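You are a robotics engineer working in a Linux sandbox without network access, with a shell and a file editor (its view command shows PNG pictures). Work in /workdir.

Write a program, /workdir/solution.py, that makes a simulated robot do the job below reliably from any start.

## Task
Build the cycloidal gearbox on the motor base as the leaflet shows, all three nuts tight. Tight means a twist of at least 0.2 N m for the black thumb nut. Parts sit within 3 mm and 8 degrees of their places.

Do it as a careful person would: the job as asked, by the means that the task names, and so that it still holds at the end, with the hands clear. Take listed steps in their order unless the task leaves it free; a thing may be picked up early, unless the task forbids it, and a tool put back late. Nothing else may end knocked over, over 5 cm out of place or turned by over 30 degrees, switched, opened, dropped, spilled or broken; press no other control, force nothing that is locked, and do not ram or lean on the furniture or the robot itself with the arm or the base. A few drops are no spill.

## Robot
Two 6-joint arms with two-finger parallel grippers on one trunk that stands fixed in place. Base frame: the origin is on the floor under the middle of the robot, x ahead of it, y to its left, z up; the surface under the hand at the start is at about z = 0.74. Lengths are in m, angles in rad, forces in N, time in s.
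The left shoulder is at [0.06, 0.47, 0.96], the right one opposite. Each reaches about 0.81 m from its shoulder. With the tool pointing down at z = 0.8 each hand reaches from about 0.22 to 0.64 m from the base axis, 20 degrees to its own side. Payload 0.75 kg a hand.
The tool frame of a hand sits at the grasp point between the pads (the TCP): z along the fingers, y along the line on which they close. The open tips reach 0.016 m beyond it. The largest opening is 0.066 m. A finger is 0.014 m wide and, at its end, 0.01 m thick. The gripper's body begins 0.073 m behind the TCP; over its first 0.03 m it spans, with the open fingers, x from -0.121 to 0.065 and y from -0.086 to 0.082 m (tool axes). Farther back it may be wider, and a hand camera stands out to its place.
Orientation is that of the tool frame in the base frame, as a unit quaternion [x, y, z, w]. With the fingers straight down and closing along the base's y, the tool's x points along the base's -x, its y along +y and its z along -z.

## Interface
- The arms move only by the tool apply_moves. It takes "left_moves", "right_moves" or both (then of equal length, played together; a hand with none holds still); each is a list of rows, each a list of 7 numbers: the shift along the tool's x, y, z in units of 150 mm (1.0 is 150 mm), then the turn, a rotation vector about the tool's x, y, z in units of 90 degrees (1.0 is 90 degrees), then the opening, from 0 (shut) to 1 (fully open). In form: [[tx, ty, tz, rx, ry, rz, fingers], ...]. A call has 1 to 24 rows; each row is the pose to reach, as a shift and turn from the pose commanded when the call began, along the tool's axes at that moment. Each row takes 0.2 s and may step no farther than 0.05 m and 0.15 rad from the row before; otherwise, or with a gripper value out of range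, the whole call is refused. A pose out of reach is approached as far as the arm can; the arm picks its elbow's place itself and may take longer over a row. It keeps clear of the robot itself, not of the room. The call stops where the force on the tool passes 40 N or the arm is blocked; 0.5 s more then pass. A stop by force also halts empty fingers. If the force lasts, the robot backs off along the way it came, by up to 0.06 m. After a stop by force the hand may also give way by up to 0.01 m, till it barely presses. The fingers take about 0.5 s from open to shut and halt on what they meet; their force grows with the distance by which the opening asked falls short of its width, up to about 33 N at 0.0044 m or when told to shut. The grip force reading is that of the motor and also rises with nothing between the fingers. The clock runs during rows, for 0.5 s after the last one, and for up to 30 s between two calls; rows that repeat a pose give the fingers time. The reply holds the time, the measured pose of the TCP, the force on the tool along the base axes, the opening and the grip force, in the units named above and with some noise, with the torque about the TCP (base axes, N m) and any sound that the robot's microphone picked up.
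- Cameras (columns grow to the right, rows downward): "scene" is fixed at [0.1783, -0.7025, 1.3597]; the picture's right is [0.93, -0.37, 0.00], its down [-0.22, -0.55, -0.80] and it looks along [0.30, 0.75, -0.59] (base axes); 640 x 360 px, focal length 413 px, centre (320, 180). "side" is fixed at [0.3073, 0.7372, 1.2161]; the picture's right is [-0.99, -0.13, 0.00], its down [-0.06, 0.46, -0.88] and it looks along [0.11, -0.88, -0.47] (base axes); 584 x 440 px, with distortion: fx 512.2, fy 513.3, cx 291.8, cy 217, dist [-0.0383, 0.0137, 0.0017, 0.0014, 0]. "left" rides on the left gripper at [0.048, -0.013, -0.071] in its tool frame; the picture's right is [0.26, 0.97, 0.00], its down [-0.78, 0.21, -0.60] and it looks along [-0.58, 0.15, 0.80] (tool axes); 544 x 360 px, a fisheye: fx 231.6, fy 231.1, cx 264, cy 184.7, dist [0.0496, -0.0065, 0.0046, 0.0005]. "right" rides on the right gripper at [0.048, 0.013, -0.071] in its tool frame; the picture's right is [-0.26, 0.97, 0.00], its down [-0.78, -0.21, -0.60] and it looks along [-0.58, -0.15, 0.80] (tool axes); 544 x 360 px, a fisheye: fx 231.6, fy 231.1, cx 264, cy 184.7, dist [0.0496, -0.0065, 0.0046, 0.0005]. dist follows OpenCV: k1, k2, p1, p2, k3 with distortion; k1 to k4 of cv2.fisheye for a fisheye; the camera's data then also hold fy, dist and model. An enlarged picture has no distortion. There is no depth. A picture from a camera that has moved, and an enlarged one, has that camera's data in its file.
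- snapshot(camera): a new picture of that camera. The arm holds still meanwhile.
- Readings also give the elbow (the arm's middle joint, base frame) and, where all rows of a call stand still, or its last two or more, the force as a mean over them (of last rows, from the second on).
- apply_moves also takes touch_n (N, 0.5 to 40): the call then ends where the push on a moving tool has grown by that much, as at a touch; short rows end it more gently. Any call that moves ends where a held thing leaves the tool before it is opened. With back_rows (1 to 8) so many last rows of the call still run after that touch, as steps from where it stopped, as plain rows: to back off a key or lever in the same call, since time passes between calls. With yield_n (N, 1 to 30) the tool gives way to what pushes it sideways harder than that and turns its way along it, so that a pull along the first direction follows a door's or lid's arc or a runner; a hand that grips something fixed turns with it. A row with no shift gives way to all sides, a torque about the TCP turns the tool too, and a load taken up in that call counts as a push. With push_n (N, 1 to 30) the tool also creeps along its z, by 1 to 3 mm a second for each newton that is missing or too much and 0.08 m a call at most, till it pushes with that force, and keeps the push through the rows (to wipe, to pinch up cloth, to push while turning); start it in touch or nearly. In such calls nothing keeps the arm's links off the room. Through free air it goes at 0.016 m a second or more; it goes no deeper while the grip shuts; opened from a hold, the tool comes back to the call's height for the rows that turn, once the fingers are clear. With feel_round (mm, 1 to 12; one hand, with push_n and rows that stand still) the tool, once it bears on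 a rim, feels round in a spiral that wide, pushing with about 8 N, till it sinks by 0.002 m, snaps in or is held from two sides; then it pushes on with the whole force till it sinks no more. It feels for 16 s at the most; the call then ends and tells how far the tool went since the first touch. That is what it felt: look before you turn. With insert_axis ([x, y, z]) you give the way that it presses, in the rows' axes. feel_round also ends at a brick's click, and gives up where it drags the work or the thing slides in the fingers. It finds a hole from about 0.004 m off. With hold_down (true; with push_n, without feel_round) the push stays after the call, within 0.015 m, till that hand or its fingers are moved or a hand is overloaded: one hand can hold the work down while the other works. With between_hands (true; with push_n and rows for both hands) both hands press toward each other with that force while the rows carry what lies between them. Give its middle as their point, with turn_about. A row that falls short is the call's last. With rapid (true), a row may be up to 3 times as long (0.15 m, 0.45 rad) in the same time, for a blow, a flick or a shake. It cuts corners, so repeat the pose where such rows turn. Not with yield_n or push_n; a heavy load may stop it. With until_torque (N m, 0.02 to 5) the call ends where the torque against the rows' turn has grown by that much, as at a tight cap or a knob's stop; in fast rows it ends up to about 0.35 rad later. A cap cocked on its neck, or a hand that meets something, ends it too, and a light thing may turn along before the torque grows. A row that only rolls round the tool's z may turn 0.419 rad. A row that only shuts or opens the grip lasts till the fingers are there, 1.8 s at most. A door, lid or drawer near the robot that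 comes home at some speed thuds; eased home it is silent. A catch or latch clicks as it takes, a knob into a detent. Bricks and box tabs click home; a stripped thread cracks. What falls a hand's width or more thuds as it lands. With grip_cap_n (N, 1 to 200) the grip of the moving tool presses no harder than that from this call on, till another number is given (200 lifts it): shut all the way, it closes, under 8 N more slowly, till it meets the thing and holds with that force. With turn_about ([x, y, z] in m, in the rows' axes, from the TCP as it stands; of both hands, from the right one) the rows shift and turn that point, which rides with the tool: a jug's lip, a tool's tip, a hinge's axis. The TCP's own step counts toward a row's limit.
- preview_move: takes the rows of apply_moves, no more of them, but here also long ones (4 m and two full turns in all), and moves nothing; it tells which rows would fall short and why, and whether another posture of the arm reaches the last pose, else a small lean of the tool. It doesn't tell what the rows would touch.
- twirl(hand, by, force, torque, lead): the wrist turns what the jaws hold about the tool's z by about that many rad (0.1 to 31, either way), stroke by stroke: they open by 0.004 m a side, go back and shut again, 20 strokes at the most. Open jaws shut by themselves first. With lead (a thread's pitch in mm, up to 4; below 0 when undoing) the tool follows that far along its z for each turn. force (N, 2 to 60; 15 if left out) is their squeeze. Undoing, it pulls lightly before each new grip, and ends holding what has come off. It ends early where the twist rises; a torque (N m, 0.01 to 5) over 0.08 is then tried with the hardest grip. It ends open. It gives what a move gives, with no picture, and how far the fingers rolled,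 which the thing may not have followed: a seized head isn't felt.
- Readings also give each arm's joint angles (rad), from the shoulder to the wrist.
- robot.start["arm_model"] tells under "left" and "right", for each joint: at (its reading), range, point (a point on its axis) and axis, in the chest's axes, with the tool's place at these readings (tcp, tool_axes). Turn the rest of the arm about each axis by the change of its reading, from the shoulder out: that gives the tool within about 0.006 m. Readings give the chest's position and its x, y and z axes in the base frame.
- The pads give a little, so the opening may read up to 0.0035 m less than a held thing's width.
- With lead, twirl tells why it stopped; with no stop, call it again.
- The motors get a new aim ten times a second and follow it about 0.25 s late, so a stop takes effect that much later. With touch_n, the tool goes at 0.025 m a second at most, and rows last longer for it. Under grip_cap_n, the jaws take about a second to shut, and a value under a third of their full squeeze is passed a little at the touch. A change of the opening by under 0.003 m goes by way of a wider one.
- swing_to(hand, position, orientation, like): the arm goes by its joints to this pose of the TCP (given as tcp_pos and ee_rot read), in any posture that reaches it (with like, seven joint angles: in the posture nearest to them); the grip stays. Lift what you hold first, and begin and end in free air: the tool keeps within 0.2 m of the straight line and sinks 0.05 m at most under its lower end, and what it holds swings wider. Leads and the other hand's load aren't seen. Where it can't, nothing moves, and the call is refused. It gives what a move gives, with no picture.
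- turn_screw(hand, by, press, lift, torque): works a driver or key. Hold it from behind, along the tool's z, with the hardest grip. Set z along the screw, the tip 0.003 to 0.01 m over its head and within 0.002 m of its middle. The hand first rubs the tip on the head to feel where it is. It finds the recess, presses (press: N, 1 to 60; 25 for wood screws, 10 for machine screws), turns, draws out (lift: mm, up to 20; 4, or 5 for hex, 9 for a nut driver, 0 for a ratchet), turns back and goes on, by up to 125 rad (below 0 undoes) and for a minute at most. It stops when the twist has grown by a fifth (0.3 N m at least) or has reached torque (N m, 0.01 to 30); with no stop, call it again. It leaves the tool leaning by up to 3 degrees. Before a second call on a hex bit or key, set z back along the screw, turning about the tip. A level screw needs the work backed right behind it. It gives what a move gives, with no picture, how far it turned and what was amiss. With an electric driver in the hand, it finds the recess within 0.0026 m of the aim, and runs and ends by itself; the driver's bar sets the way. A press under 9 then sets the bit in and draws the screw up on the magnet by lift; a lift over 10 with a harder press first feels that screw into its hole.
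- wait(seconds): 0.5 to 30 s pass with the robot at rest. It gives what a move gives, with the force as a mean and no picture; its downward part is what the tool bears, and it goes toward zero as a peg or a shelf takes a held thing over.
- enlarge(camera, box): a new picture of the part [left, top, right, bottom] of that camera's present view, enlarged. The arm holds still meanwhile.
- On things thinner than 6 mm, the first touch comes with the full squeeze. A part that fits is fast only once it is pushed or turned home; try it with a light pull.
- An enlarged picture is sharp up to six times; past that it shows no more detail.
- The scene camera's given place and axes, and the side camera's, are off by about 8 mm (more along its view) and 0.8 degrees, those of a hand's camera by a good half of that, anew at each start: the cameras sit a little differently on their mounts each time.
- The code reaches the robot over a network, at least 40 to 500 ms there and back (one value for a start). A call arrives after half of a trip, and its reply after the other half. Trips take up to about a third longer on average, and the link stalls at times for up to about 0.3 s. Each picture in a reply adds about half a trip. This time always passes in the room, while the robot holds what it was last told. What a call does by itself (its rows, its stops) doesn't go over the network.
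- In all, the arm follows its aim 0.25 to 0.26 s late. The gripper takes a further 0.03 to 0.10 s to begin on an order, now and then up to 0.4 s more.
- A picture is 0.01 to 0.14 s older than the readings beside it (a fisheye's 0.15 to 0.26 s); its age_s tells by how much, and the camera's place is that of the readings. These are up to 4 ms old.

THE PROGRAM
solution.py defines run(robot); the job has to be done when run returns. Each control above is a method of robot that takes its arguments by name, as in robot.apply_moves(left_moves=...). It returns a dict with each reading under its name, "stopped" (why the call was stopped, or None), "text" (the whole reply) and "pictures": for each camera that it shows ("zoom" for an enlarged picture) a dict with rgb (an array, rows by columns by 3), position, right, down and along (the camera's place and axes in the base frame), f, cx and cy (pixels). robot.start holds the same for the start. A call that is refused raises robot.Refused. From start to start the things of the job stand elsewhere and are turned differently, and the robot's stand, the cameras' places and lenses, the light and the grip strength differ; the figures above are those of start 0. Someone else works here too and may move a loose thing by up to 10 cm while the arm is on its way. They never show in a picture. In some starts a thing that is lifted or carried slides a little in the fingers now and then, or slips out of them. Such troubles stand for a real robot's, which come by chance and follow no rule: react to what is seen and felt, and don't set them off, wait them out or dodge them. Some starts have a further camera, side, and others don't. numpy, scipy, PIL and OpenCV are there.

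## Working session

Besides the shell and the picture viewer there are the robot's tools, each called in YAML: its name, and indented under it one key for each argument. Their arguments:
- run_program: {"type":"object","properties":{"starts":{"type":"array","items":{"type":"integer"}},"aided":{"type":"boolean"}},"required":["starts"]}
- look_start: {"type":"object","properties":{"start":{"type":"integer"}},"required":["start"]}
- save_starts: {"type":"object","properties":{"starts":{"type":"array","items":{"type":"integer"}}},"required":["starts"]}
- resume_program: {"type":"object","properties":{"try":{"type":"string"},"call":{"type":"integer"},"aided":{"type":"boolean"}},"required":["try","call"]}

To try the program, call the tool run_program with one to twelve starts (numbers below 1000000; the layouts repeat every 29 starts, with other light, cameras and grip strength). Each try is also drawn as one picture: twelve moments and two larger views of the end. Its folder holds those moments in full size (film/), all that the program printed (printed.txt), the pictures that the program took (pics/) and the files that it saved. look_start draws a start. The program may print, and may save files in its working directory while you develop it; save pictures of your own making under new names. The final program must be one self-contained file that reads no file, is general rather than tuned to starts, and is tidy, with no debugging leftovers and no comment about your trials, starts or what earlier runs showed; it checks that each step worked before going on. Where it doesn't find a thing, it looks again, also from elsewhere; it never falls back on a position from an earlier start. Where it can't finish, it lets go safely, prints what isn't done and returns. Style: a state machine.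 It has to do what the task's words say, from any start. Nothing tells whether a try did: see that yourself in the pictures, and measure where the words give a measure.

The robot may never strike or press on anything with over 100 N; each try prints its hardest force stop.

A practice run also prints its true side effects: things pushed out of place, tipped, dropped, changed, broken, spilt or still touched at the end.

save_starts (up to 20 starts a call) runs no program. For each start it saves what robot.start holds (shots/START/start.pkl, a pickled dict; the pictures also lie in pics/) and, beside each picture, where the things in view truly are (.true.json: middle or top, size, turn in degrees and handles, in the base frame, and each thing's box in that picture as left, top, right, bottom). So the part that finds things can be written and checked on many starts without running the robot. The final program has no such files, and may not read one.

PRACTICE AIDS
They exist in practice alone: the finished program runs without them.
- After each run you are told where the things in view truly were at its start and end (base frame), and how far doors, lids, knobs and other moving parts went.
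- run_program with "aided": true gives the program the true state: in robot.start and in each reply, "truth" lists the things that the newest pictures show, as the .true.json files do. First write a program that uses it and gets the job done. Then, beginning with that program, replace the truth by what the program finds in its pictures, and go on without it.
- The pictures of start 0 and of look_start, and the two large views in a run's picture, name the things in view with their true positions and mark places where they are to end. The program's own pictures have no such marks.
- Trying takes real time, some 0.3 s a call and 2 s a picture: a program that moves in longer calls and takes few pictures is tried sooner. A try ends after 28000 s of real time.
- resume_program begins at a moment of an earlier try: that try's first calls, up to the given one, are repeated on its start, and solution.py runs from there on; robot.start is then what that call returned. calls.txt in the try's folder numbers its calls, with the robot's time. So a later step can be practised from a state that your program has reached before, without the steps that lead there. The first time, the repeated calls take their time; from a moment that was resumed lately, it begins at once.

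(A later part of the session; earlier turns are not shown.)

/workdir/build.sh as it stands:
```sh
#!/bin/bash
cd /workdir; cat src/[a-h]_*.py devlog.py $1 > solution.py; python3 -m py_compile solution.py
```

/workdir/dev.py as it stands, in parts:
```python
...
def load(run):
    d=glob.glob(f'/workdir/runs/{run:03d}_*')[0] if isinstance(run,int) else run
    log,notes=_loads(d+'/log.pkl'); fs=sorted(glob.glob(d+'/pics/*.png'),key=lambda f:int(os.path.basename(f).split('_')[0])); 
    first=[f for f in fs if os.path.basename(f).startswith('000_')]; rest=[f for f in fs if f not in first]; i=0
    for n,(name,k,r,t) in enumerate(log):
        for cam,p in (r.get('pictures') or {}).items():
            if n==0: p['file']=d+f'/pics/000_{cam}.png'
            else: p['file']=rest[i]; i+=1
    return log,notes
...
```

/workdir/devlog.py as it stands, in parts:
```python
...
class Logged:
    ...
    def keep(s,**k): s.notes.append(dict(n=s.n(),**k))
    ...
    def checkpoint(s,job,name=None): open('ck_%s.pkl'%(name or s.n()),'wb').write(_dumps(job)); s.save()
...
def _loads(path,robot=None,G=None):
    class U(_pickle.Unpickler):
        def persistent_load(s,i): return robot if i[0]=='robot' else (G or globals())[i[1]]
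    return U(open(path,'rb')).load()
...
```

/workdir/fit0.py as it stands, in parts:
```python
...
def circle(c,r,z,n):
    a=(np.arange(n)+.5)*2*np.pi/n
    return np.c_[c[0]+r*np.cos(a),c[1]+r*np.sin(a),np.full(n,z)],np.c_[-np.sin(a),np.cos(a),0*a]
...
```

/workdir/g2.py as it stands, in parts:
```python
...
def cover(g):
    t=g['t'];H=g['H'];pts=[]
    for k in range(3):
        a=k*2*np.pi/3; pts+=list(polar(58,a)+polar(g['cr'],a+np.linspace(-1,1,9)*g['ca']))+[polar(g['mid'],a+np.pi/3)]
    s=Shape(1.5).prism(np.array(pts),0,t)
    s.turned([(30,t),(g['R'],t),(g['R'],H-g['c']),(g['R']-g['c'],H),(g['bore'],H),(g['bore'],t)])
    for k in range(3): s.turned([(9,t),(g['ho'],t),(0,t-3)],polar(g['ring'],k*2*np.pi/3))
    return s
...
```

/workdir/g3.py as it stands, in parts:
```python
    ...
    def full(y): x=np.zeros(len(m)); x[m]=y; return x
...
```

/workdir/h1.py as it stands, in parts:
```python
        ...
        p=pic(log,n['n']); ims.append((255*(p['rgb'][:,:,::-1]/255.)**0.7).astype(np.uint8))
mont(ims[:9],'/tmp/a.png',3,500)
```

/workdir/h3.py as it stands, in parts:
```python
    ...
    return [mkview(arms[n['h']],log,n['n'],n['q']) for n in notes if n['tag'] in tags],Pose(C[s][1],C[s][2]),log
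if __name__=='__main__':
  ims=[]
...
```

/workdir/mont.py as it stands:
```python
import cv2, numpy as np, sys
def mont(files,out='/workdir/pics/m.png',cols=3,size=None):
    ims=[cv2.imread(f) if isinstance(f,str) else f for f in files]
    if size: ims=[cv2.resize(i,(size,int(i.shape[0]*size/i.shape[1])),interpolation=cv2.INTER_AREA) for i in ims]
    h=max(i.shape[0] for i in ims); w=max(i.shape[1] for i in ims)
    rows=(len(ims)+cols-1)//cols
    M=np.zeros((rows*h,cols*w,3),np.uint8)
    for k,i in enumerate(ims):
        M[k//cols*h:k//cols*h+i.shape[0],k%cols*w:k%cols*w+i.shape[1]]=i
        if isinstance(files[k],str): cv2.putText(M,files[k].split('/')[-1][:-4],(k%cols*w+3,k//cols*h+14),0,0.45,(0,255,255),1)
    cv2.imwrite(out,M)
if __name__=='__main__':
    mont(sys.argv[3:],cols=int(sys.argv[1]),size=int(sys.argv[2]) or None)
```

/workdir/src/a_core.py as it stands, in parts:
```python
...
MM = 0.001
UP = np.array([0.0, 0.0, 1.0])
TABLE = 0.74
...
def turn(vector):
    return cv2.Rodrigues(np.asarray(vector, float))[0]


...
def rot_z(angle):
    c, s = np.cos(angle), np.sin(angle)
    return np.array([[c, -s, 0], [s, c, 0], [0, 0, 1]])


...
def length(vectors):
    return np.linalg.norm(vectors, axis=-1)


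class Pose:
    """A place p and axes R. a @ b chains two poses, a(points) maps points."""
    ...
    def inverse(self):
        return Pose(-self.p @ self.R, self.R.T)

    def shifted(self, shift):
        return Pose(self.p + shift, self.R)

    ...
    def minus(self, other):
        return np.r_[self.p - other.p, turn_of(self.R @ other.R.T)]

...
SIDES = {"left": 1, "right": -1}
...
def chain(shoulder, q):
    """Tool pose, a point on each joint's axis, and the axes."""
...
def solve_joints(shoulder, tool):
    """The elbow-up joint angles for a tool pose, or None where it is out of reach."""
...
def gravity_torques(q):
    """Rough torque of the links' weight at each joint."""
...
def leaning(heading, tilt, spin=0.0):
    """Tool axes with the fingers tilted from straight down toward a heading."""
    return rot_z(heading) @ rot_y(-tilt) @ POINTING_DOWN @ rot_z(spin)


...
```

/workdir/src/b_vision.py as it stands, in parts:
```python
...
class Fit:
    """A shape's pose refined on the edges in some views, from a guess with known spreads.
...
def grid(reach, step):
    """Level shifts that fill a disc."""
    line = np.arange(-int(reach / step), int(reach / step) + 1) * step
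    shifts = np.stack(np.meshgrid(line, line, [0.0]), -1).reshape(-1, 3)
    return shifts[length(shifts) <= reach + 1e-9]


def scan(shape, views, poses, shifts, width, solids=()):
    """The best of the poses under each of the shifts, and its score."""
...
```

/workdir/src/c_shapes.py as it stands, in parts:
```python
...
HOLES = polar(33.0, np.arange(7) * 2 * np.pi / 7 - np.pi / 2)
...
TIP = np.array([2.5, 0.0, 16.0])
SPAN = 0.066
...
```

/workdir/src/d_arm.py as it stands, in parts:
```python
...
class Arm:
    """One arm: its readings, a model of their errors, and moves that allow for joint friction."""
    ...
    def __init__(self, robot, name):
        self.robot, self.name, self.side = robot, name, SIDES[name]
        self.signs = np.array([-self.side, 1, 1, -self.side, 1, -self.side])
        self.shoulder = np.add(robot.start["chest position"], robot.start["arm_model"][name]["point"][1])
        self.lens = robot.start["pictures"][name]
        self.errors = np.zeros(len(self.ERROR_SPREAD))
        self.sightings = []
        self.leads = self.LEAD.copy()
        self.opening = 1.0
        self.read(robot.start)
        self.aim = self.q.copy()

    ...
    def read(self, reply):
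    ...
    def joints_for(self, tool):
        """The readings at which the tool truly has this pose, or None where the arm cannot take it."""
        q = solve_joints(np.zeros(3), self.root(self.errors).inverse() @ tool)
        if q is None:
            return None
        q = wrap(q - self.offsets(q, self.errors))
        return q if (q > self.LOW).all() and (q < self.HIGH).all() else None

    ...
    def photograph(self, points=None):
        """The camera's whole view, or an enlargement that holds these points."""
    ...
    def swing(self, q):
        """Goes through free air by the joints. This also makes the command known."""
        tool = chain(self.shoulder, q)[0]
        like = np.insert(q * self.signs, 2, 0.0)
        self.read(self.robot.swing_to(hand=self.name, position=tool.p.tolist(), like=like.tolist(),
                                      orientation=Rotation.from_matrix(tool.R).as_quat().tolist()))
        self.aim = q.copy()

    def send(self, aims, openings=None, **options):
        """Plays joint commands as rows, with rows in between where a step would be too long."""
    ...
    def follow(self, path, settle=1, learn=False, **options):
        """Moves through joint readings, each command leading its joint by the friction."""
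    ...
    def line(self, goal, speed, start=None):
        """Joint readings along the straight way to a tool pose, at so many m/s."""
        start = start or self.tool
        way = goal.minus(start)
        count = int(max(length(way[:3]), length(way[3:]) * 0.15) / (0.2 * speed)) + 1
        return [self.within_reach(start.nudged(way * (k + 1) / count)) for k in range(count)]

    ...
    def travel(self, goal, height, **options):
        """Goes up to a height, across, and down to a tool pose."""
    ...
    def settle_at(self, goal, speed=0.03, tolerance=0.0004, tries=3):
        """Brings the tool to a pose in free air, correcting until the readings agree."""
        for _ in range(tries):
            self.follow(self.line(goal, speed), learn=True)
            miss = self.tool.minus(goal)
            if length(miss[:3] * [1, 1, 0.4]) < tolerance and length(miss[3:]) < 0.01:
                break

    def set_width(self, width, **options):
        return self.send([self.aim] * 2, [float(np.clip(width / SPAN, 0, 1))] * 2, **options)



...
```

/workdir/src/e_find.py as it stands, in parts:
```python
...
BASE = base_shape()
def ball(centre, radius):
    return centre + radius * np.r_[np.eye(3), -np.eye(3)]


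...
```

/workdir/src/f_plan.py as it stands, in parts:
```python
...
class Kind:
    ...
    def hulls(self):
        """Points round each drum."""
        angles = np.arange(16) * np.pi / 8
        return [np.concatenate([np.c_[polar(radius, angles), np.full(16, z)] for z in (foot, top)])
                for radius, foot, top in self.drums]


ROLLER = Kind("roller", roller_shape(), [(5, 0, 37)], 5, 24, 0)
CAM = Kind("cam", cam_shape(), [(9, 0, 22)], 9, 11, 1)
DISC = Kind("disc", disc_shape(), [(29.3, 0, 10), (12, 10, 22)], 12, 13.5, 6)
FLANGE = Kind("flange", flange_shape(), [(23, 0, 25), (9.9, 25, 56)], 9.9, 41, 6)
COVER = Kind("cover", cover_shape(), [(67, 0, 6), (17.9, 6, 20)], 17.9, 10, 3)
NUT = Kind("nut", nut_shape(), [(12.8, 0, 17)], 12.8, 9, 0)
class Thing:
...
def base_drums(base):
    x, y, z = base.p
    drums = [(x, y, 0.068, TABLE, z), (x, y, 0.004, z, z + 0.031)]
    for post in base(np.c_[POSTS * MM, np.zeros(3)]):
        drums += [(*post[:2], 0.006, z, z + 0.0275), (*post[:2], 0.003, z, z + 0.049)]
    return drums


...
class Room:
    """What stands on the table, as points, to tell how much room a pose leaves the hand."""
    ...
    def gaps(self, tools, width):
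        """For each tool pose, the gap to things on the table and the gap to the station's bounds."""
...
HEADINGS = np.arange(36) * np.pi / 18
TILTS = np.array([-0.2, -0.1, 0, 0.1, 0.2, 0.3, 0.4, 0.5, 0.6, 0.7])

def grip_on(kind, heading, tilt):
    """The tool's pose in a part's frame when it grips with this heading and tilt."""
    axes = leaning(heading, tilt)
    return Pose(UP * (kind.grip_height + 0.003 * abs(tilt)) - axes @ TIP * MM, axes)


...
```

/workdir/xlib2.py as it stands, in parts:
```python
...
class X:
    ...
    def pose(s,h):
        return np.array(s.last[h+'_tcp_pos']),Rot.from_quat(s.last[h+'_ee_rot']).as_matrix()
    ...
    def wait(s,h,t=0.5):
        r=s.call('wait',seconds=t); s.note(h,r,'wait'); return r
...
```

```bash
cd /workdir && python3 - <<'E'
s=open('src/f_plan.py').read()
a=s.index('def grip_on')
s=s[:a]+'''def gripping(kind, place, heading, tilt):
    """The tool's pose when it grips a part that stands at a place."""
    axes = leaning(heading, tilt)
    return Pose(place + UP * (kind.grip_height + 0.003 * abs(tilt)) - axes @ TIP * MM, axes)


def stance_costs(arm, room, kind, place, width):
    """The cost of holding a part at a place, for each tilt and heading."""
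    costs = np.full((len(TILTS), len(HEADINGS)), np.inf)
    for row, tilt in enumerate(TILTS):
        tools, columns = [], []
        for column, heading in enumerate(HEADINGS):
            tool = gripping(kind, place, heading, tilt)
            q = arm.joints_for(tool.shifted(UP * 0.03))
            if q is not None and (q > arm.LOW + 0.1).all() and (q < arm.HIGH - 0.1).all():
                tools.append(tool)
                columns.append(column)
                costs[row, column] = (2 * tilt ** 2 + 2 * max(0, -tilt) + 3 * max(0, 0.95 - q[2]) ** 2
                                      + 0.3 * q[3] ** 2 + 0.03 * q[5] ** 2)
        things, bounds = room.gaps(tools, width)
        costs[row, columns] += np.exp(np.minimum(2 - things / 0.002, 9)) + np.exp(np.minimum(-1 - bounds / 0.015, 9))
    return costs


def best_carry(pick_costs, place_costs, turns):
    """The cheapest way to carry a part, turning it by one of these angles: cost, heading, tilt and turn."""
    totals = np.array([pick_costs + np.roll(place_costs, -round(angle / HEADINGS[1]), 1) for angle in turns])
    which, row, column = np.unravel_index(totals.argmin(), totals.shape)
    return totals.min(), HEADINGS[column], TILTS[row], turns[which]
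'''
open('src/f_plan.py','w').write(s)
E
cat > x3.py <<'E'

class Job:
    def drums(s,but=None):
        d=base_drums(s.base)
        for t in s.loose:
            if t is not but: d+=t.drums()
        for t in s.built: d+=Thing(t.kind,s.base@t.pose).drums()
        return d+s.other
    def solids(s):
        return [(x,y,r-0.0003,f+0.0002,t-0.0002) for k in s.built for x,y,r,f,t in [(*(s.base@k.pose)(c[:2].tolist()+[0])[:2],c[2],c[3]+(s.base@k.pose).p[2],c[4]+(s.base@k.pose).p[2]) for c in k.kind.shape.solids]]
    def plan(s,thing,target,stay=None):
        kind=thing.kind; best=None
        room=Room(s.base,s.drums(thing))
        turns=HEADINGS if not kind.symmetry else target.yaw-thing.pose.yaw+np.arange(kind.symmetry)*2*np.pi/kind.symmetry
        for arm in s.arms:
            a=stance_costs(arm,room,kind,thing.pose.p,kind.grip_width+0.012); b=stance_costs(arm,room,kind,target.p,kind.grip_width+0.005)
            if stay and stay[1] is arm: a[TILTS==stay[3],HEADINGS==stay[2]]-=0.2
            c,h,t,tu=best_carry(a,b,turns)
            if best is None or c<best[0]: best=(c,arm,h,t,tu)
        print('plan',kind.name,best[1].name,np.round([best[0],*best[2:]],2))
        return best
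    def look(s,arm,thing,reach):
        kind=thing.kind
        v=arm.photograph(ball(thing.pose.p+UP*kind.height/2,max(kind.radius,kind.height/2)+reach))
        g=scan(kind.shape,[v],[thing.pose],grid(reach,0.001),0.001)[0]
        if kind.symmetry:
            g=Fit(kind.shape,[v],g,[.003,.003,.002,.01,.01,.001],(1,.6)).pose
            g=scan(kind.shape,[v],[g@Pose(R=rot_z(a)) for a in np.arange(0,2*np.pi/kind.symmetry,0.07)],grid(0.001,0.0005),0.0004)[0]
        f=Fit(kind.shape,[v],g,[.003,.003,.002,.01,.01,.1 if kind.symmetry else .001],(1,.6,.3,.15))
        print(' look %.2f'%f.score,f.count,(f.pose.minus(thing.pose)*1e3).round(1)); s.r.keep(tag='look',view=s.bare(v),items=[(kind,f.pose)])
        thing.pose=Pose(f.pose.p,rot_z(f.pose.yaw)); return f
    def bare(s,v): return (v.pose,v.q,v.width,v.turn)
    def pick(s,thing,target):
        kind=thing.kind; plan=None
        for k in range(3):
            new=s.plan(thing,target,plan)
            if plan and new[1:4]==plan[1:4]: plan=new; break
            plan=new; _,arm,h,t,tu=plan
            for o in s.arms:
                if o is not arm and o.tool.p[2]<1.03: o.travel(park(o),0.95)
            arm.opening=min(1,(kind.grip_width+0.012)/SPAN)
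            arm.travel(gripping(kind,thing.pose.p,h,t).shifted(UP*(kind.height-kind.grip_height+0.025)),0.92)
            s.look(arm,thing,0.015)
        _,arm,h,t,tu=plan
        goal=gripping(kind,thing.pose.p,h,t)
        arm.follow(arm.line(goal.shifted(UP*(kind.height-kind.grip_height+0.01)),0.04)+arm.line(goal,0.04,goal.shifted(UP*(kind.height-kind.grip_height+0.01))),learn=True,settle=2)
        print(' down miss',(arm.tool.minus(goal)*1e3).round(1))
        if length(arm.tool.minus(goal)[:3])>0.0012: arm.settle_at(goal,tolerance=0.001); print(' down miss',(arm.tool.minus(goal)*1e3).round(1))
        t0=arm.tool; arm.set_width(0); print(' shut w %.4f f %.1f'%(arm.width,arm.reply[arm.name+'_gripper_force']),(arm.tool.minus(t0)*1e3).round(1))
        s.held=arm.tool.inverse()@thing.pose
        arm.follow(arm.line(arm.tool.shifted(UP*0.04),0.05),settle=2)
        s.loose.remove(thing); s.arm=arm; s.kind=kind
        s.in_hand(arm,arm.photograph(ball((arm.tool@s.held)(UP*kind.height/2),max(kind.radius,kind.height/2)+0.006)))
        return Pose(target.p,rot_z(thing.pose.yaw+tu))
    def in_hand(s,arm,v):
        kind=s.kind; g=arm.tool@s.held
        f=Fit(kind.shape,[v],g,[.002,.002,.002,.05,.05,.05 if kind.symmetry else .001],(1.5,1,.6,.3,.15))
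        new=arm.tool.inverse()@f.pose
        print(' in hand %.2f'%f.score,f.count,(new.minus(s.held)*1e3).round(1),'w %.4f'%arm.width); s.r.keep(tag='hand',view=s.bare(v),items=[(kind,f.pose)])
        s.held=new; return f
    def sight(s,arm):
        kind=s.kind; part=arm.tool@s.held
        v=arm.photograph(ball(s.base.p,0.06)); s.in_hand(arm,v)
        for hull in kind.hulls() if kind is not COVER else kind.hulls()[1:]: v.cover((arm.tool@s.held)(hull))
        f=Fit(BASE,[v],s.base,[.004,.004,.004,.015,.015,.015],(2,1.5,1,.6,.3,.2),s.solids())
        print(' base %.2f'%f.score,f.count,(f.pose.minus(s.base)*1e3).round(1)); s.r.keep(tag='basefit',view=s.bare(v),items=[(BASE,f.pose)])
        return f.pose
    def place(s,seat,want,entry):
        arm,kind=s.arm,s.kind
        yaw=want.yaw-s.base.yaw
        def goal(base,z): return base@Pose([*seat.p[:2],z],rot_z(yaw))@s.held.inverse()
        arm.travel(goal(s.base,entry+0.012),0.95)
        base=s.sight(arm)
        arm.follow(arm.line(goal(base,entry+0.003),0.02),learn=True,settle=2); print(' near miss',(arm.tool.minus(goal(base,entry+0.003))*1e3).round(1))
        base=s.sight(arm)
        print(' true miss',((base.inverse()@arm.tool@s.held).minus(Pose([*seat.p[:2],entry+0.003],rot_z(yaw)))*1e3).round(1))
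        z=entry+0.003
        for z1 in (entry-0.005,(entry-0.005+seat.p[2])/2,seat.p[2],seat.p[2]-0.003):
            arm.follow(arm.line(goal(base,z1),0.015,goal(base,z)),settle=2); z=z1
            print('  z %.1f'%(z*1e3),(arm.tool.minus(goal(base,z))*1e3).round(1),arm.reply[arm.name+'_contact_force'],arm.reply['stopped'])
        b=s.sight(arm); rel=b.inverse()@arm.tool@s.held; print(' seated',(rel.minus(Pose(seat.p,rot_z(yaw)))*1e3).round(1))
        arm.set_width(kind.grip_width+0.005)
        arm.follow(arm.line(arm.tool.shifted(UP*0.05),0.05),settle=2)
        v=arm.photograph(ball(s.base.p,0.06)); s.built.append(Thing(kind,Pose(rel.p,rot_z(rel.yaw))))
        b=Fit(BASE,[v],b,[.004,.004,.004,.015,.015,.015],(2,1.5,1,.6,.3,.2),s.solids()).pose
        f=Fit(kind.shape,[v],b@s.built[-1].pose,[.002,.002,.003,.03,.03,.05 if kind.symmetry else .001],(1.5,1,.6,.3,.2),[(*b.p[:2],0.068,0.74,b.p[2])])
        print(' after %.2f'%f.score,((b.inverse()@f.pose).minus(Pose(seat.p,rot_z(yaw)))*1e3).round(1),(b.minus(s.base)*1e3).round(1)); s.r.keep(tag='after',view=s.bare(v),items=[(BASE,b),(kind,f.pose)])
def park(arm):
    return Pose([0.26,0.42*arm.side,1.06],leaning(-0.2*arm.side,0))
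KN={'steel roller':ROLLER,'brass cam':CAM,'green lobed disc':DISC,'purple output flange':FLANGE,'clear cover':COVER,'black thumb nut':NUT}
def begin(r,path):
    j=_loads(path,r); j.r=r
    if not hasattr(j,'loose'):
        j.loose=[Thing(KN[t['name']],Pose([*t['centre'][:2],TABLE],rot_z(np.radians(t['yaw']+180)))) for t in j.truth if t['name'] in KN]; j.built=[]
        j.other=[(t['centre'][0],t['centre'][1]+d,0.042,TABLE,TABLE+0.018) for t in j.truth if t['name']=='roller holder' for d in (-.04,0,.04)]
    return j
E
cat x3.py > x3a.py; cat >> x3a.py <<'E'
def main(r):
    j=begin(r,'/workdir/runs/010_start0/ck_46.pkl')
    cam=[t for t in j.loose if t.kind is CAM][0]
    seat=Pose([0,-0.002,0.0005],rot_z(np.pi/2))
    j.place(seat,j.pick(cam,j.base@seat),0.017+0.014); r.checkpoint(j)
    for k,xy in ((0,(0.307,-0.178)),(3,(0.372,0.137))):
        t=min(j.loose,key=lambda t:length(t.pose.p[:2]-xy)); seat=Pose([*HOLES[k]*MM,-0.012])
        j.place(seat,j.pick(t,j.base@seat),0.0); r.checkpoint(j)
E
./build.sh x3a.py; tail -3 runs/010_start0/calls.txt; ls runs/010_start0
```

```text
44 83.5 s apply_moves
45 84.7 s apply_moves
46 84.8 s snapshot
calls.txt
ck_46.pkl
film
film.png
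log.pkl
pics
printed.txt
solution.py
```

resume_program:
  try: "runs/010_start0"
  call: 46

```text
start 0: the program ran to its end; ended at 210 s after 73 calls; force stops 0; side effects: none; picture: runs/011_start0/film.png
truly, at the start (base frame, m): brass cam middle [0.54, 0.023, 0.751], turned -177.0 degrees; steel roller middle [0.558, 0.071, 0.758], turned 154.0 degrees; steel roller middle [0.594, -0.047, 0.758], turned -143.0 degrees; steel roller middle [0.372, 0.137, 0.758], turned 85.0 degrees; steel roller middle [0.263, 0.263, 0.758], turned 33.0 degrees; steel roller middle [0.471, 0.227, 0.758], turned -117.0 degrees; steel roller middle [0.456, 0.162, 0.758], turned 78.0 degrees; steel roller middle [0.307, -0.178, 0.758], turned 161.0 degrees; green lobed disc middle [0.571, 0.144, 0.751], turned 97.0 degrees; purple output flange middle [0.585, 0.218, 0.768], turned 169.0 degrees; clear cover middle [0.553, -0.266, 0.75], turned -169.0 degrees; black thumb nut middle [0.274, -0.278, 0.748], turned -58.0 degrees; black thumb nut middle [0.232, -0.179, 0.748], turned 15.0 degrees; black thumb nut middle [0.407, -0.147, 0.748], turned 166.0 degrees; roller holder middle [0.29, 0.17, 0.749], turned -90.0 degrees; motor base middle [0.405, -0.02, 0.795], turned -90.0 degrees
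truly, at the end (base frame, m): brass cam middle [0.405, -0.022, 0.815], turned -93.0 degrees; steel roller middle [0.558, 0.071, 0.758], turned 154.0 degrees; steel roller middle [0.594, -0.047, 0.758], turned -143.0 degrees; steel roller middle [0.419, 0.01, 0.812], turned 105.0 degrees; steel roller middle [0.263, 0.263, 0.758], turned 33.0 degrees; steel roller middle [0.471, 0.227, 0.758], turned -117.0 degrees; steel roller middle [0.456, 0.162, 0.758], turned 78.0 degrees; steel roller middle [0.405, -0.053, 0.812], turned -148.0 degrees; green lobed disc middle [0.571, 0.144, 0.751], turned 97.0 degrees; purple output flange middle [0.585, 0.218, 0.768], turned 169.0 degrees; clear cover middle [0.553, -0.266, 0.75], turned -169.0 degrees; black thumb nut middle [0.274, -0.278, 0.748], turned -58.0 degrees; black thumb nut middle [0.232, -0.179, 0.748], turned 15.0 degrees; black thumb nut middle [0.407, -0.147, 0.748], turned 166.0 degrees; motor base middle [0.405, -0.02, 0.795], turned -90.0 degrees; roller holder middle [0.29, 0.17, 0.749], turned -90.0 degrees
 in hand 0.77 233 [-0.   0.1  0.2  6.3  3.7 19.9] w 0.0166
 base 0.68 405 [ 1.   2.6  0.2 -2.8  4.8 -1.2]
 seated [  0.3   0.6   1.   -0.5  -4.2 -20.5]
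 after 0.78 [ 1.5  0.7 -2.6  8.4 -8.9 54. ] [ 0.5  2.3  0.9 -2.   4.1 -1. ]
plan roller right [0.06 0.35 0.   0.87]
 look 0.77 169 [-2.7  0.4 -3.3 -3.  15.1  0. ]
plan roller right [-0.14  0.35  0.    0.87]
 down miss [ -1.7  -5.9  -6.1 -19.7   9.5   6. ]
 down miss [ 0.6  1.7 -0.4  1.6 -2.4  4.4]
 shut w 0.0085 f 32.6 [ 0.3  1.1  1.   6.4  2.3 -9. ]
 in hand 0.83 90 [ -0.7   2.6  -1.  -10.5   7.6  -0. ] w 0.0085
 in hand 0.86 88 [ 0.1 -0.  -0.1  1.1  3.5  0. ] w 0.0085
 base 0.84 100 [-0.2  0.   0.  -3.1  1.6  2.5]
 near miss [ -1.2  -1.4  -2.4 -12.1  10.    0.9]
 in hand 0.85 87 [ 0.1  0.  -0.2 -0.3 -0.9 -0. ] w 0.0085
 base 0.84 109 [ 0.1  0.2  0.1 -2.2  0.8  2.5]
 true miss [ -1.9  -2.1  -2.2 -12.   10.8   1. ]
  z -5.0 [ 0.1 -0.1 -4.7  0.9  5.  -6. ] [3.5, 5.3, 4.3] None
  z -8.5 [-0.1  0.1 -3.   2.6  1.4 -0.5] [8.3, 9.2, 12.8] None
  z -12.0 [ 0.2  1.5 -0.   5.8 -5.7 -2. ] [8.2, 8.5, 15.4] None
  z -15.0 [ 0.4  1.4  2.9  7.3 -3.2 -1.6] [6.4, 7.7, 16.1] None
 in hand 0.72 81 [ -0.4  -0.2  -0.8   4.7 -14.5  -0. ] w 0.0086
 base 0.79 130 [ 0.1  0.2 -0.1 -0.4  2.8  2.3]
 seated [  0.9   2.    1.   17.4 -14.7  -1.4]
 after 0.83 [ 0.2  0.9  0.2  4.  -5.9 -1.4] [ 0.1 -0.   0.6 -4.4  0.6  1.3]
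plan roller left [0.12 5.41 0.1  0.35]
 look 0.83 169 [-3.2  1.7 -3.1 -4.3 -4.8 -0. ]
plan roller left [-0.08  5.41  0.1   0.35]
 down miss [-2.5  3.2 -5.5 10.4  9.1 -2.8]
 down miss [-1.  -0.4  0.9 -4.   5.1  3.8]
 shut w 0.0086 f 33.2 [ 0.2  0.4  0.1  1.9 -1.8 -1.7]
 in hand 0.73 100 [-0.1  0.9 -0.  26.1 -0.5 -2.6] w 0.0086
 in hand 0.73 77 [ -0.6   0.4   2.2 -13.3  36.9   2.2] w 0.0086
 base 0.73 369 [ 0.6  2.   0.4 -2.5  3.1  2.2]
 near miss [ 0.1  0.3 -5.3 10.1  4.1 -5.7]
 in hand 0.69 72 [ 0.7 -0.4 -0.8 -4.1  2.8  0.6] w 0.0086
 base 0.72 270 [ 0.6  2.1  0.8 -1.7  1.9  2.9]
 true miss [-1.   0.7 -5.  14.4  5.7 -6.4]
  z -5.0 [ 0.8  0.  -3.3 -0.9 -1.8 -1.1] [3.6, -3.3, 2.6] None
  z -8.5 [ 0.8 -0.3 -2.3 -4.3 -4.   0.1] [-4.3, 8.3, 0.4] None
  z -12.0 [ 1.  -0.3 -0.1 -4.6 -1.7  1.8] [-2.5, 5.4, 2.2] None
  z -15.0 [ 1.  -0.2  1.5 -4.  -4.6  0.5] [1.7, -3.2, 6.9] None
 in hand 0.66 72 [ -0.8   0.5   0.6  -8.  -10.7   1.2] w 0.0086
 base 0.73 295 [ 0.7  2.   0.4 -2.9  2.9  4.2]
 seated [  2.2  -0.3  -1.5  -1.1 -18.8  -0.9]
 after 0.73 [ 0.9  0.  -1.3 20.2 32.9 -0.9] [ 0.5  1.9  0.7 -2.4  0.8  2.1]
calls 73 real 121 s
```

```bash
cd /workdir && head -22 runs/011_start0/printed.txt; cat > fr.py <<'E'
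from dev import *
import matplotlib; 
E
python3 -c "import matplotlib; print(matplotlib.__version__)"; cat > fr.py <<'E'
from dev import *
class R:
    def __init__(s,log): s.start=log[0][2]
def samples(run,aims=None,start=None):
    log,notes=_loads(run+'/log.pkl'); r=R(start or log); A={h:Arm(r,h) for h in SIDES}; cmd=dict(aims or {}); out=[]
    for a in A.values(): a.read(log[0][2]) if 'left_width' in log[0][2] else None
    for name,k,rep,t in log[1:]:
        if 'refused' in rep or 'left_width' not in rep: continue
        for h,a in A.items():
            q0=a.q.copy(); a.read(rep)
            if name=='swing_to' and k['hand']==h: cmd[h]=Pose(k['position'],Rotation.from_quat(k['orientation']).as_matrix())
            elif name=='apply_moves' and h+'_moves' in k and h in cmd:
                if rep['stopped']: cmd.pop(h); continue
                P=[cmd[h]]+[cmd[h]@Pose(np.array(m[:3])*.15,turn(np.array(m[3:6])*np.pi/2)) for m in k[h+'_moves']]; cmd[h]=P[-1]
                Q=[solve_joints(a.shoulder,p) for p in P]
                if any(q is None for q in Q): continue
                Q=np.array(Q); run_=np.zeros(6); pace=np.zeros(6)
                for j in range(6):
                    d=np.diff(Q[:,j]); idx=np.nonzero(abs(d)>1e-4)[0]
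                    if len(idx):
                        i=idx[-1]; s=np.sign(d[i]); pace[j]=d[i]
                        while i>=0 and d[i]*s>-1e-4: run_[j]+=d[i]; i-=1
                out.append(dict(run=run,h=h,q=a.q.copy(),lead=Q[-1]-a.q,dist=run_,pace=pace,dq=a.q-q0,g=gravity_torques(a.q),z=cmd[h].p[2],w=a.width))
    return out
if __name__=='__main__':
    S=[]
    for d in sorted(glob.glob('runs/00[89]_*')+glob.glob('runs/010_*')): S+=samples(d)
    j=_loads('runs/010_start0/ck_46.pkl'); S+=samples('runs/011_start0',{a.name:chain(a.shoulder,a.aim)[0] for a in j.arms},_loads('runs/010_start0/log.pkl')[0])
    pickle.dump(S,open('fr.pkl','wb')); print(len(S))
    W,H=500,300; ims=[]
    for j in range(6):
        im=np.full((H,W,3),255,np.uint8); x=np.array([s['g'][j] if j in(1,2,4) else s['g'][1] for s in S]); lo,hi=x.min(),x.max()+1e-6
        for v in range(-50,30,10): y=int(H*0.35-v*3.5); cv2.line(im,(0,y),(W,y),(220,220,220)); cv2.putText(im,str(v),(0,y),0,.35,(0,0,0))
        cv2.putText(im,'j%d %.2f..%.2f'%(j,lo,hi),(200,12),0,.45,(0,0,0))
        for s,xx in zip(S,x):
            if abs(s['dist'][j])>(0.06 if j==1 else 0.03): cv2.circle(im,(int(30+(xx-lo)/(hi-lo)*(W-40)),int(H*.35-s['lead'][j]*3500)),2 if s['h']=='left' else 3,(0,0,255) if s['dist'][j]>0 else (255,0,0),-1 if s['h']=='left' else 1)
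        ims.append(im)
    mont(ims,'/tmp/a.png',3)
E
python3 fr.py
```

```text
plan cam left [2.45 5.06 0.4  1.52]
 look 0.85 350 [ -1.9   1.5  -2.2   6.1  -0.6 264.5]
plan cam left [1.59 5.06 0.4  1.25]
 down miss [-0.9  2.9 -5.9  9.8 12.4  0.4]
 down miss [-0.2 -0.7 -0.9 -0.7 -4.1 -3.2]
 shut w 0.0166 f 33.2 [0.  0.1 0.1 0.1 0.1 0. ]
 in hand 0.84 264 [-0.2  1.5 -0.6 -9.4  4.6  2.5] w 0.0166
 in hand 0.79 252 [ -0.1   0.1   0.4  -9.4   2.5 -18.7] w 0.0166
 base 0.74 385 [ 0.6  2.3  0.6 -2.4  4.2 -0.1]
 near miss [-1.   2.1 -8.9 17.9 11.6 -1.2]
 in hand 0.80 246 [ 0.  -0.1 -0.1  1.2 -1.5 -2.1] w 0.0166
 base 0.75 381 [ 0.5  2.6  0.8 -1.5  3.6  0.3]
 true miss [-1.3  2.3 -9.  15.  10.7 -0.1]
  z 26.0 [-0.9  1.9 -7.8 12.3  8.9 -3.1] [1.7, -2.9, 2.7] None
  z 13.2 [ 0.3  0.2 -0.8  8.7 -4.3 -2.1] [1.6, -4.4, 9.4] None
  z 0.5 [ 0.6  0.4  4.8  3.  -7.4 -2.2] [-4.1, 4.8, 12.9] None
  z -2.5 [ 0.5  0.6  3.6 -3.9 -6.5 -1.1] [-0.1, -1.3, 13.4] None
 in hand 0.77 233 [-0.   0.1  0.2  6.3  3.7 19.9] w 0.0166
 base 0.68 405 [ 1.   2.6  0.2 -2.8  4.8 -1.2]
 seated [  0.3   0.6   1.   -0.5  -4.2 -20.5]
 after 0.78 [ 1.5  0.7 -2.6  8.4 -8.9 54. ] [ 0.5  2.3  0.9 -2.   4.1 -1. ]
plan roller right [0.06 0.35 0.   0.87]Traceback (most recent call last):
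  File "<string>", line 1, in <module>
    import matplotlib; print(matplotlib.__version__)
    ^^^^^^^^^^^^^^^^^
ModuleNotFoundError: No module named 'matplotlib'
Traceback (most recent call last):
  File "/workdir/fr.py", line 27, in <module>
    for d in sorted(glob.glob('runs/00[89]_*')+glob.glob('runs/010_*')): S+=samples(d)
                                                                            ~~~~~~~^^^
  File "/workdir/fr.py", line 5, in samples
    log,notes=_loads(run+'/log.pkl'); r=R(start or log); A={h:Arm(r,h) for h in SIDES}; cmd=dict(aims or {}); out=[]
              ^^^^^^
NameError: name '_loads' is not defined. Did you mean: 'load'?
```

View /tmp/a.png

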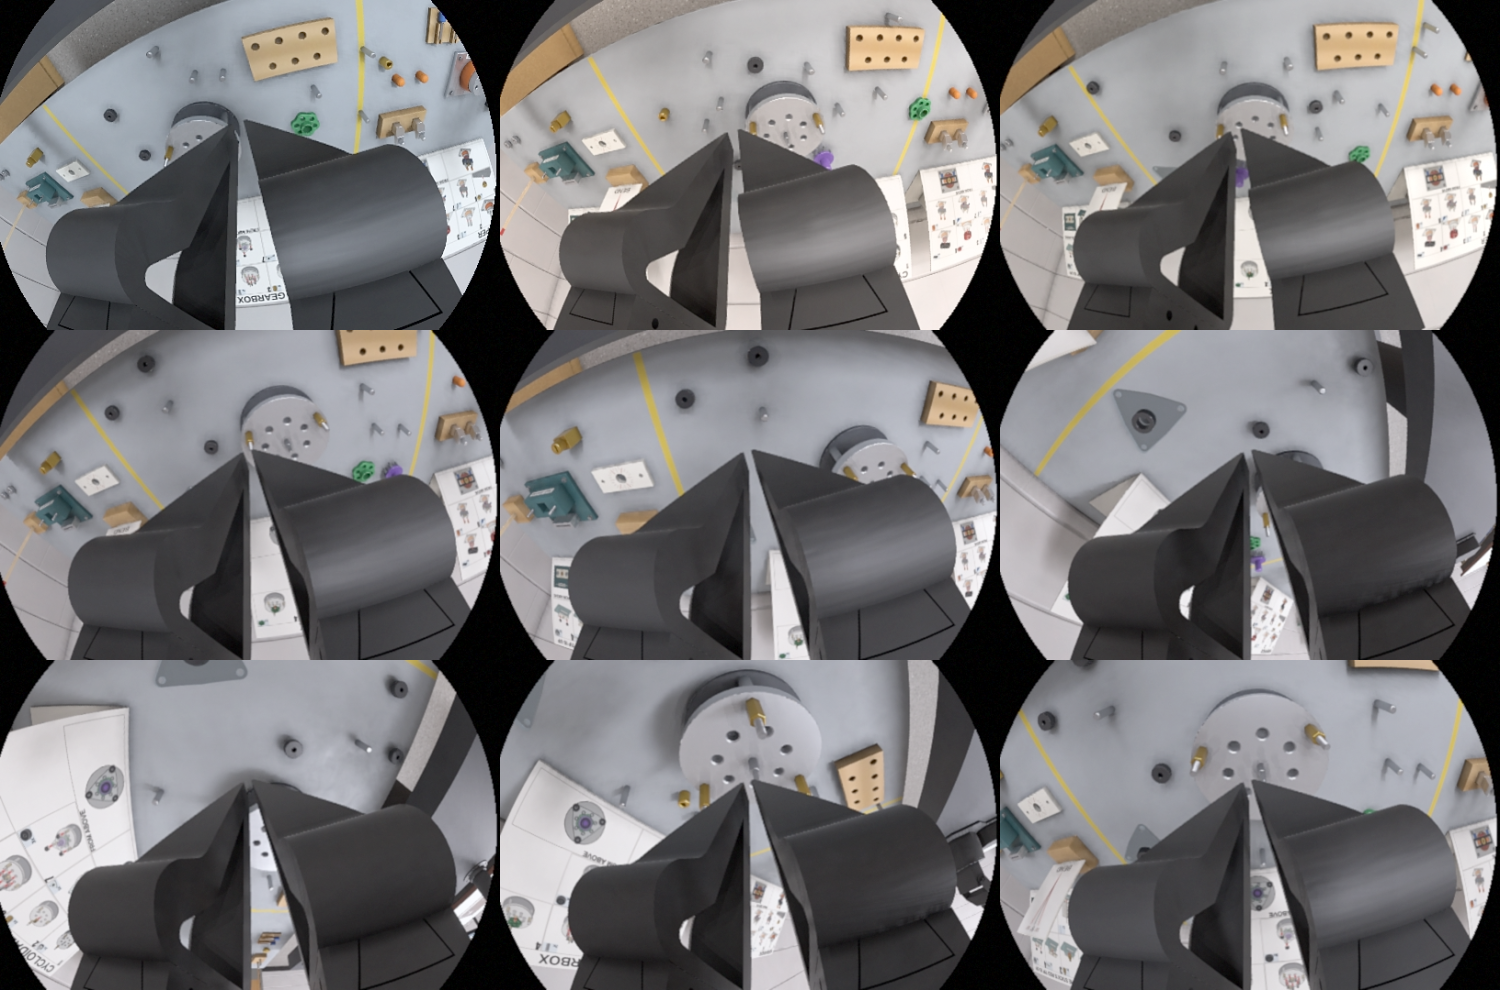

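```bash
cd /workdir && echo "loads=_loads" >> dev.py && sed -i 's/_loads/loads/g' fr.py && rm /tmp/a.png && python3 fr.py
```

```text
Traceback (most recent call last):
  File "/workdir/fr.py", line 28, in <module>
    j=loads('runs/010_start0/ck_46.pkl'); S+=samples('runs/011_start0',{a.name:chain(a.shoulder,a.aim)[0] for a in j.arms},loads('runs/010_start0/log.pkl')[0])
  File "<string>", line 39, in _loads
  File "<string>", line 38, in persistent_load
KeyError: 'Job'
```

View /tmp/a.png

```text
The path /tmp/a.png does not exist. Please provide a valid path.
```

```bash
cd /workdir && echo "
if 'Job' not in globals():
    class Job: pass" >> dev.py && python3 fr.py
```

```text
228
```

View /tmp/a.png

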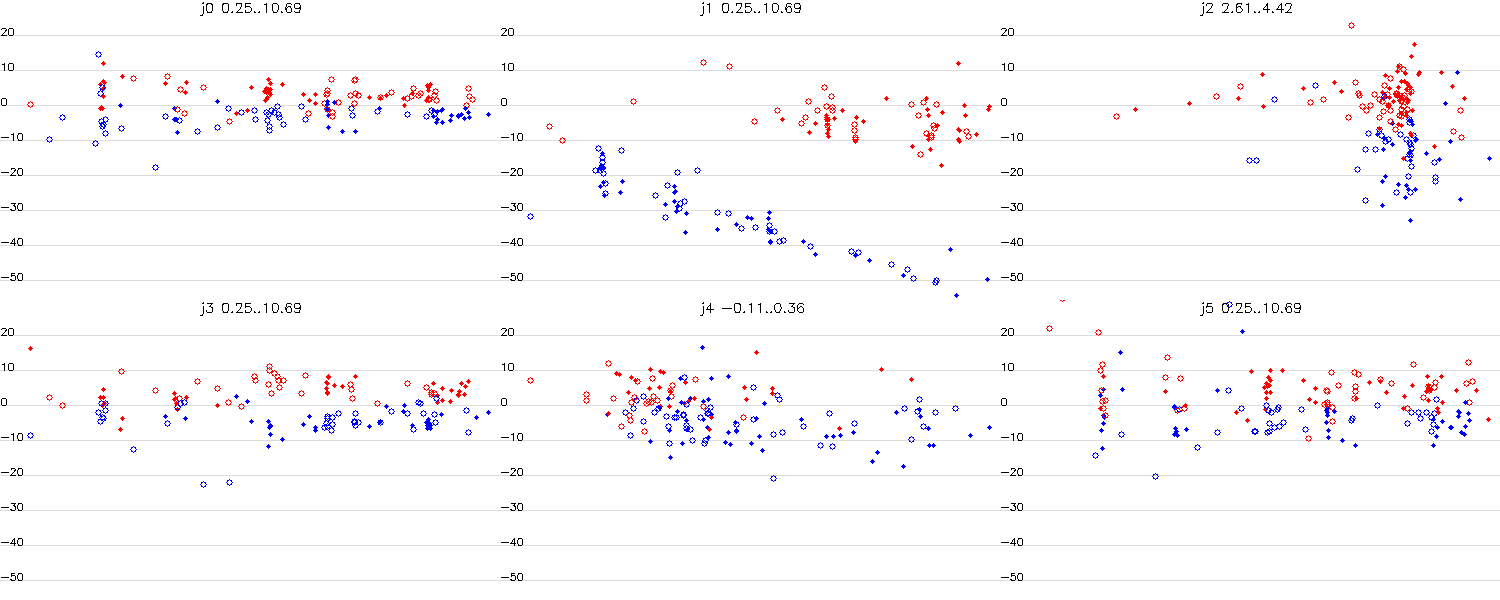

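```bash
cd /workdir && python3 - <<'E'
import pickle,numpy as np
np.set_printoptions(suppress=True,linewidth=220)
S=pickle.load(open('fr.pkl','rb'))
f=lambda v:' '.join('%5.0f'%x for x in v)
for s in S:
    if s['run'].startswith('runs/011') and s['h']=='left':
        print('%.3f g%.1f %.1f'%(s['z'],s['g'][1],s['g'][2]),'| lead',' '.join('%5.1f'%x for x in s['lead']*1e3),'| dq',f(s['dq']*1e3),'| pace',f(s['pace']*1e3))
E
```

```text
0.980 g9.6 4.3 | lead  -1.5 -17.3   9.2  -2.8 -16.1   8.1 | dq  -358  1238 -1252  -180  -239   506 | pace   -20    67   -69   -10   -14    28
0.793 g10.7 4.2 | lead  -2.8  -1.2 -11.9  -2.0  -2.2  -4.1 | dq   -77   375   -82   -67  -335   190 | pace   -20    32     1    -5   -33     9
0.762 g10.7 4.2 | lead   1.1  -0.4  -3.8  -7.9 -17.5   7.2 | dq     4    48     5    -7   -65    12 | pace     1    13    -2    -2   -11     3
0.785 g10.7 4.1 | lead  -6.3 -38.4  -2.4  -5.5  -3.6   1.1 | dq    -1    -8    19    -3   -21     6 | pace    -1    -6     3    -0    -5     0
0.791 g10.7 4.2 | lead  -0.4 -38.4  -8.1  -2.3  -5.4   2.9 | dq    -7    -2   -10    12    23   -16 | pace    -1    -2    -6     1     5    -3
0.793 g10.7 4.2 | lead   3.4 -38.8  -9.6  -7.0  -0.3   3.9 | dq     4    -0    -0    -8   -19    13 | pace     5    -1    -2    -9   -12    10
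0.793 g10.7 4.2 | lead   3.3 -38.6  -9.7  -7.0  -0.5   3.9 | dq     0    -0     0     0     0     0 | pace     0     0     0     0     0     0
0.833 g10.6 4.2 | lead   0.7 -49.8 -17.6  -1.7   7.2  -2.9 | dq     2   -56     5    14    62   -18 | pace     0   -12    -3     2    15    -4
0.972 g10.0 4.2 | lead  -2.7 -57.0   9.3   6.3  -4.1  -7.8 | dq  -344  -223   -70   517   433 -1522 | pace   -29    -6    18    41    -2  -122
0.868 g10.0 4.1 | lead   2.3  -7.3  -1.6   4.0  -3.7  -2.0 | dq   -57    20   238   108  -216  -339 | pace     0    18    33     7   -47   -20
0.886 g10.0 4.1 | lead   2.0 -54.6   6.2   3.9  -8.9  -1.1 | dq     6    -5    38    -1   -40    15 | pace     2   -10    20     1   -24     4
0.851 g10.0 4.1 | lead  -3.1  -6.6   1.0   5.6  -5.2  -4.8 | dq     0     5    14     4   -22    -6 | pace    -1     3     3     1    -6    -3
0.839 g10.0 4.1 | lead  -0.1  -1.2  11.4  -4.7 -13.5  -0.9 | dq    -3    11     3    16   -19   -16 | pace    -1     3     2     1    -5    -2
0.826 g10.0 4.0 | lead   3.5  11.8   4.8  -4.6 -13.1  -1.4 | dq     1     4    17     5   -26   -12 | pace     2     4     2     1    -5    -2
0.822 g10.0 4.0 | lead   2.2  15.0  -5.5 -12.4  -0.7   2.8 | dq     1     1    13    -0   -18    -7 | pace     1    12     2    -6   -12    -4
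0.822 g10.0 4.0 | lead   2.0   3.5  -3.3  -3.8   1.3  -0.5 | dq     0    11    -2    -9    -2     3 | pace     0     0     0     0     0     0
0.904 g9.9 4.1 | lead   0.9 -54.5 -10.0   3.6   4.7   4.1 | dq     1   -54   -52   -31   102    45 | pace     0    -9   -12    -3    19     8
1.085 g3.8 4.1 | lead   3.5 -36.6  17.2  -3.8  -3.6  -0.1 | dq   650 -1087   824  -302   374   927 | pace    43   -69    68   -18    10    56
1.065 g1.8 4.1 | lead  -1.0 -18.3   3.3  -1.7   2.5  -1.0 | dq   178  -293   287   -75    26   225 | pace    43   -69    68     0    -1    56
0.830 g7.7 3.4 | lead  -0.9  -3.5   1.9   2.5  -7.4   1.9 | dq  -565  1031  -376    -8  -707   107 | pace     0    30    14    -0   -45     0
0.813 g7.7 3.3 | lead   0.3  -7.7   6.4   1.6  -7.4   2.9 | dq    -1    36     7     1   -44    -1 | pace     0    32    11     0   -44     0
0.772 g7.8 3.0 | lead  -2.7  -4.7  -1.4   2.5  -5.0  -0.4 | dq    -4    75    38     9  -111     3 | pace    -2    17     1     4   -18     0
0.799 g7.8 3.1 | lead  -1.7 -44.8 -11.3  -5.6   0.7   4.3 | dq    -1   -10    -4     8     1    -8 | pace    -0    -4    -3    -0     1    -2
0.779 g7.8 3.1 | lead   3.4 -11.1  -8.0 -11.9   1.3   9.9 | dq    -0    10    -5    -3    -0    -5 | pace     1     1    -2    -8     1     4
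0.796 g7.8 3.1 | lead   2.6 -42.4  -0.7  -1.3  -0.3   4.3 | dq     2   -12     4   -14     2    12 | pace     1    -9     3    -5     1     9
0.796 g7.8 3.1 | lead   2.7 -42.1  -1.0  -5.0  -0.5   5.3 | dq    -0    -0     0     4     0    -1 | pace     0     0     0     0     0     0
0.839 g7.6 3.3 | lead  -0.9 -43.1  -8.6   2.8   1.7  -6.0 | dq     3   -85   -14     0    98     8 | pace     0   -16    -4     0    20    -0
0.934 g10.0 4.1 | lead  -2.0 -10.6   8.7   1.0 -11.4  -2.1 | dq  -121   359 -1062    73   724  -474 | pace     0    28    77    -0   -69    -4
0.858 g10.1 4.1 | lead  -0.2  -3.8  -3.0   3.0  -7.9  -1.7 | dq     4    37   182     0  -218   -14 | pace     0    19    28     1   -47    -3
0.873 g9.9 4.1 | lead  -1.7 -57.4   9.5   0.2 -11.0  -2.4 | dq    -1   -30   105     4  -106    -7 | pace    -0   -14    36     1   -36    -4
0.842 g9.9 4.0 | lead   1.8 -12.9   3.7  -5.2   0.5  -2.0 | dq     3    -2    28    -2   -42    -4 | pace     2     3     3     0    -6    -0
0.838 g9.9 4.0 | lead  -2.4  -9.4  -0.1  -5.4   4.7  -0.2 | dq    -0     1     8     0   -12    -2 | pace    -1     2     2     0    -4    -0
0.835 g9.9 4.0 | lead  -3.4  -8.3   5.6  -3.0  -3.3  -0.1 | dq     1     3    -2    -2    -0    -0 | pace    -1     2     2     0    -4    -0
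0.832 g9.9 4.0 | lead  -2.6  -4.8   4.4  -0.8  -4.2   0.3 | dq    -1     0     4     3    -6    -1 | pace    -2     2     1     1    -3    -0
0.832 g9.9 4.0 | lead  -2.1 -14.2   4.0  -1.2  -8.8  -0.1 | dq    -0     9     0     0     5     0 | pace     0     0     0     0     0     0
0.907 g9.8 4.1 | lead  -1.2 -41.4 -33.0  -0.3  15.0  -0.5 | dq    -1   -63   -43    -7   107    14 | pace     0    -7   -14    -0    22     1
```

```bash
cd /workdir && cat x3.py > x3a.py; cat >> x3a.py <<'E'
def main(r):
    j=begin(r,'/workdir/runs/010_start0/ck_46.pkl')
    for a,p in ((j.arms[0],[0.42,-0.03,0.92]),(j.arms[1],[0.35,0.15,0.86])):
        a.travel(Pose(p,leaning(a.heading(np.array(p)),0.1)),0.95)
        c=a.aim.copy(); q0=a.q.copy(); amp=np.array([.4,1,.6,.5,.5,.5])
        for d in [8,16,8,0,-10,-20,-30,-40,-50,-58,-66,-74,-64,-54,-44,-34,-24,-16,-8,0,8,-66,8,-66,-20]:
            aim=c+amp*d*1e-3; a.send([aim,aim]); print(d,' '.join('%5.1f'%x for x in (a.aim-a.q)*1e3),'|',' '.join('%5.1f'%x for x in (a.q-q0)*1e3))
        a.read(r.wait(seconds=5)); print('wait',(a.q-q0)*1e3,gravity_torques(a.q))
        a.travel(park(a),0.95)
E
./build.sh x3a.py
```

```text
(no output)
```

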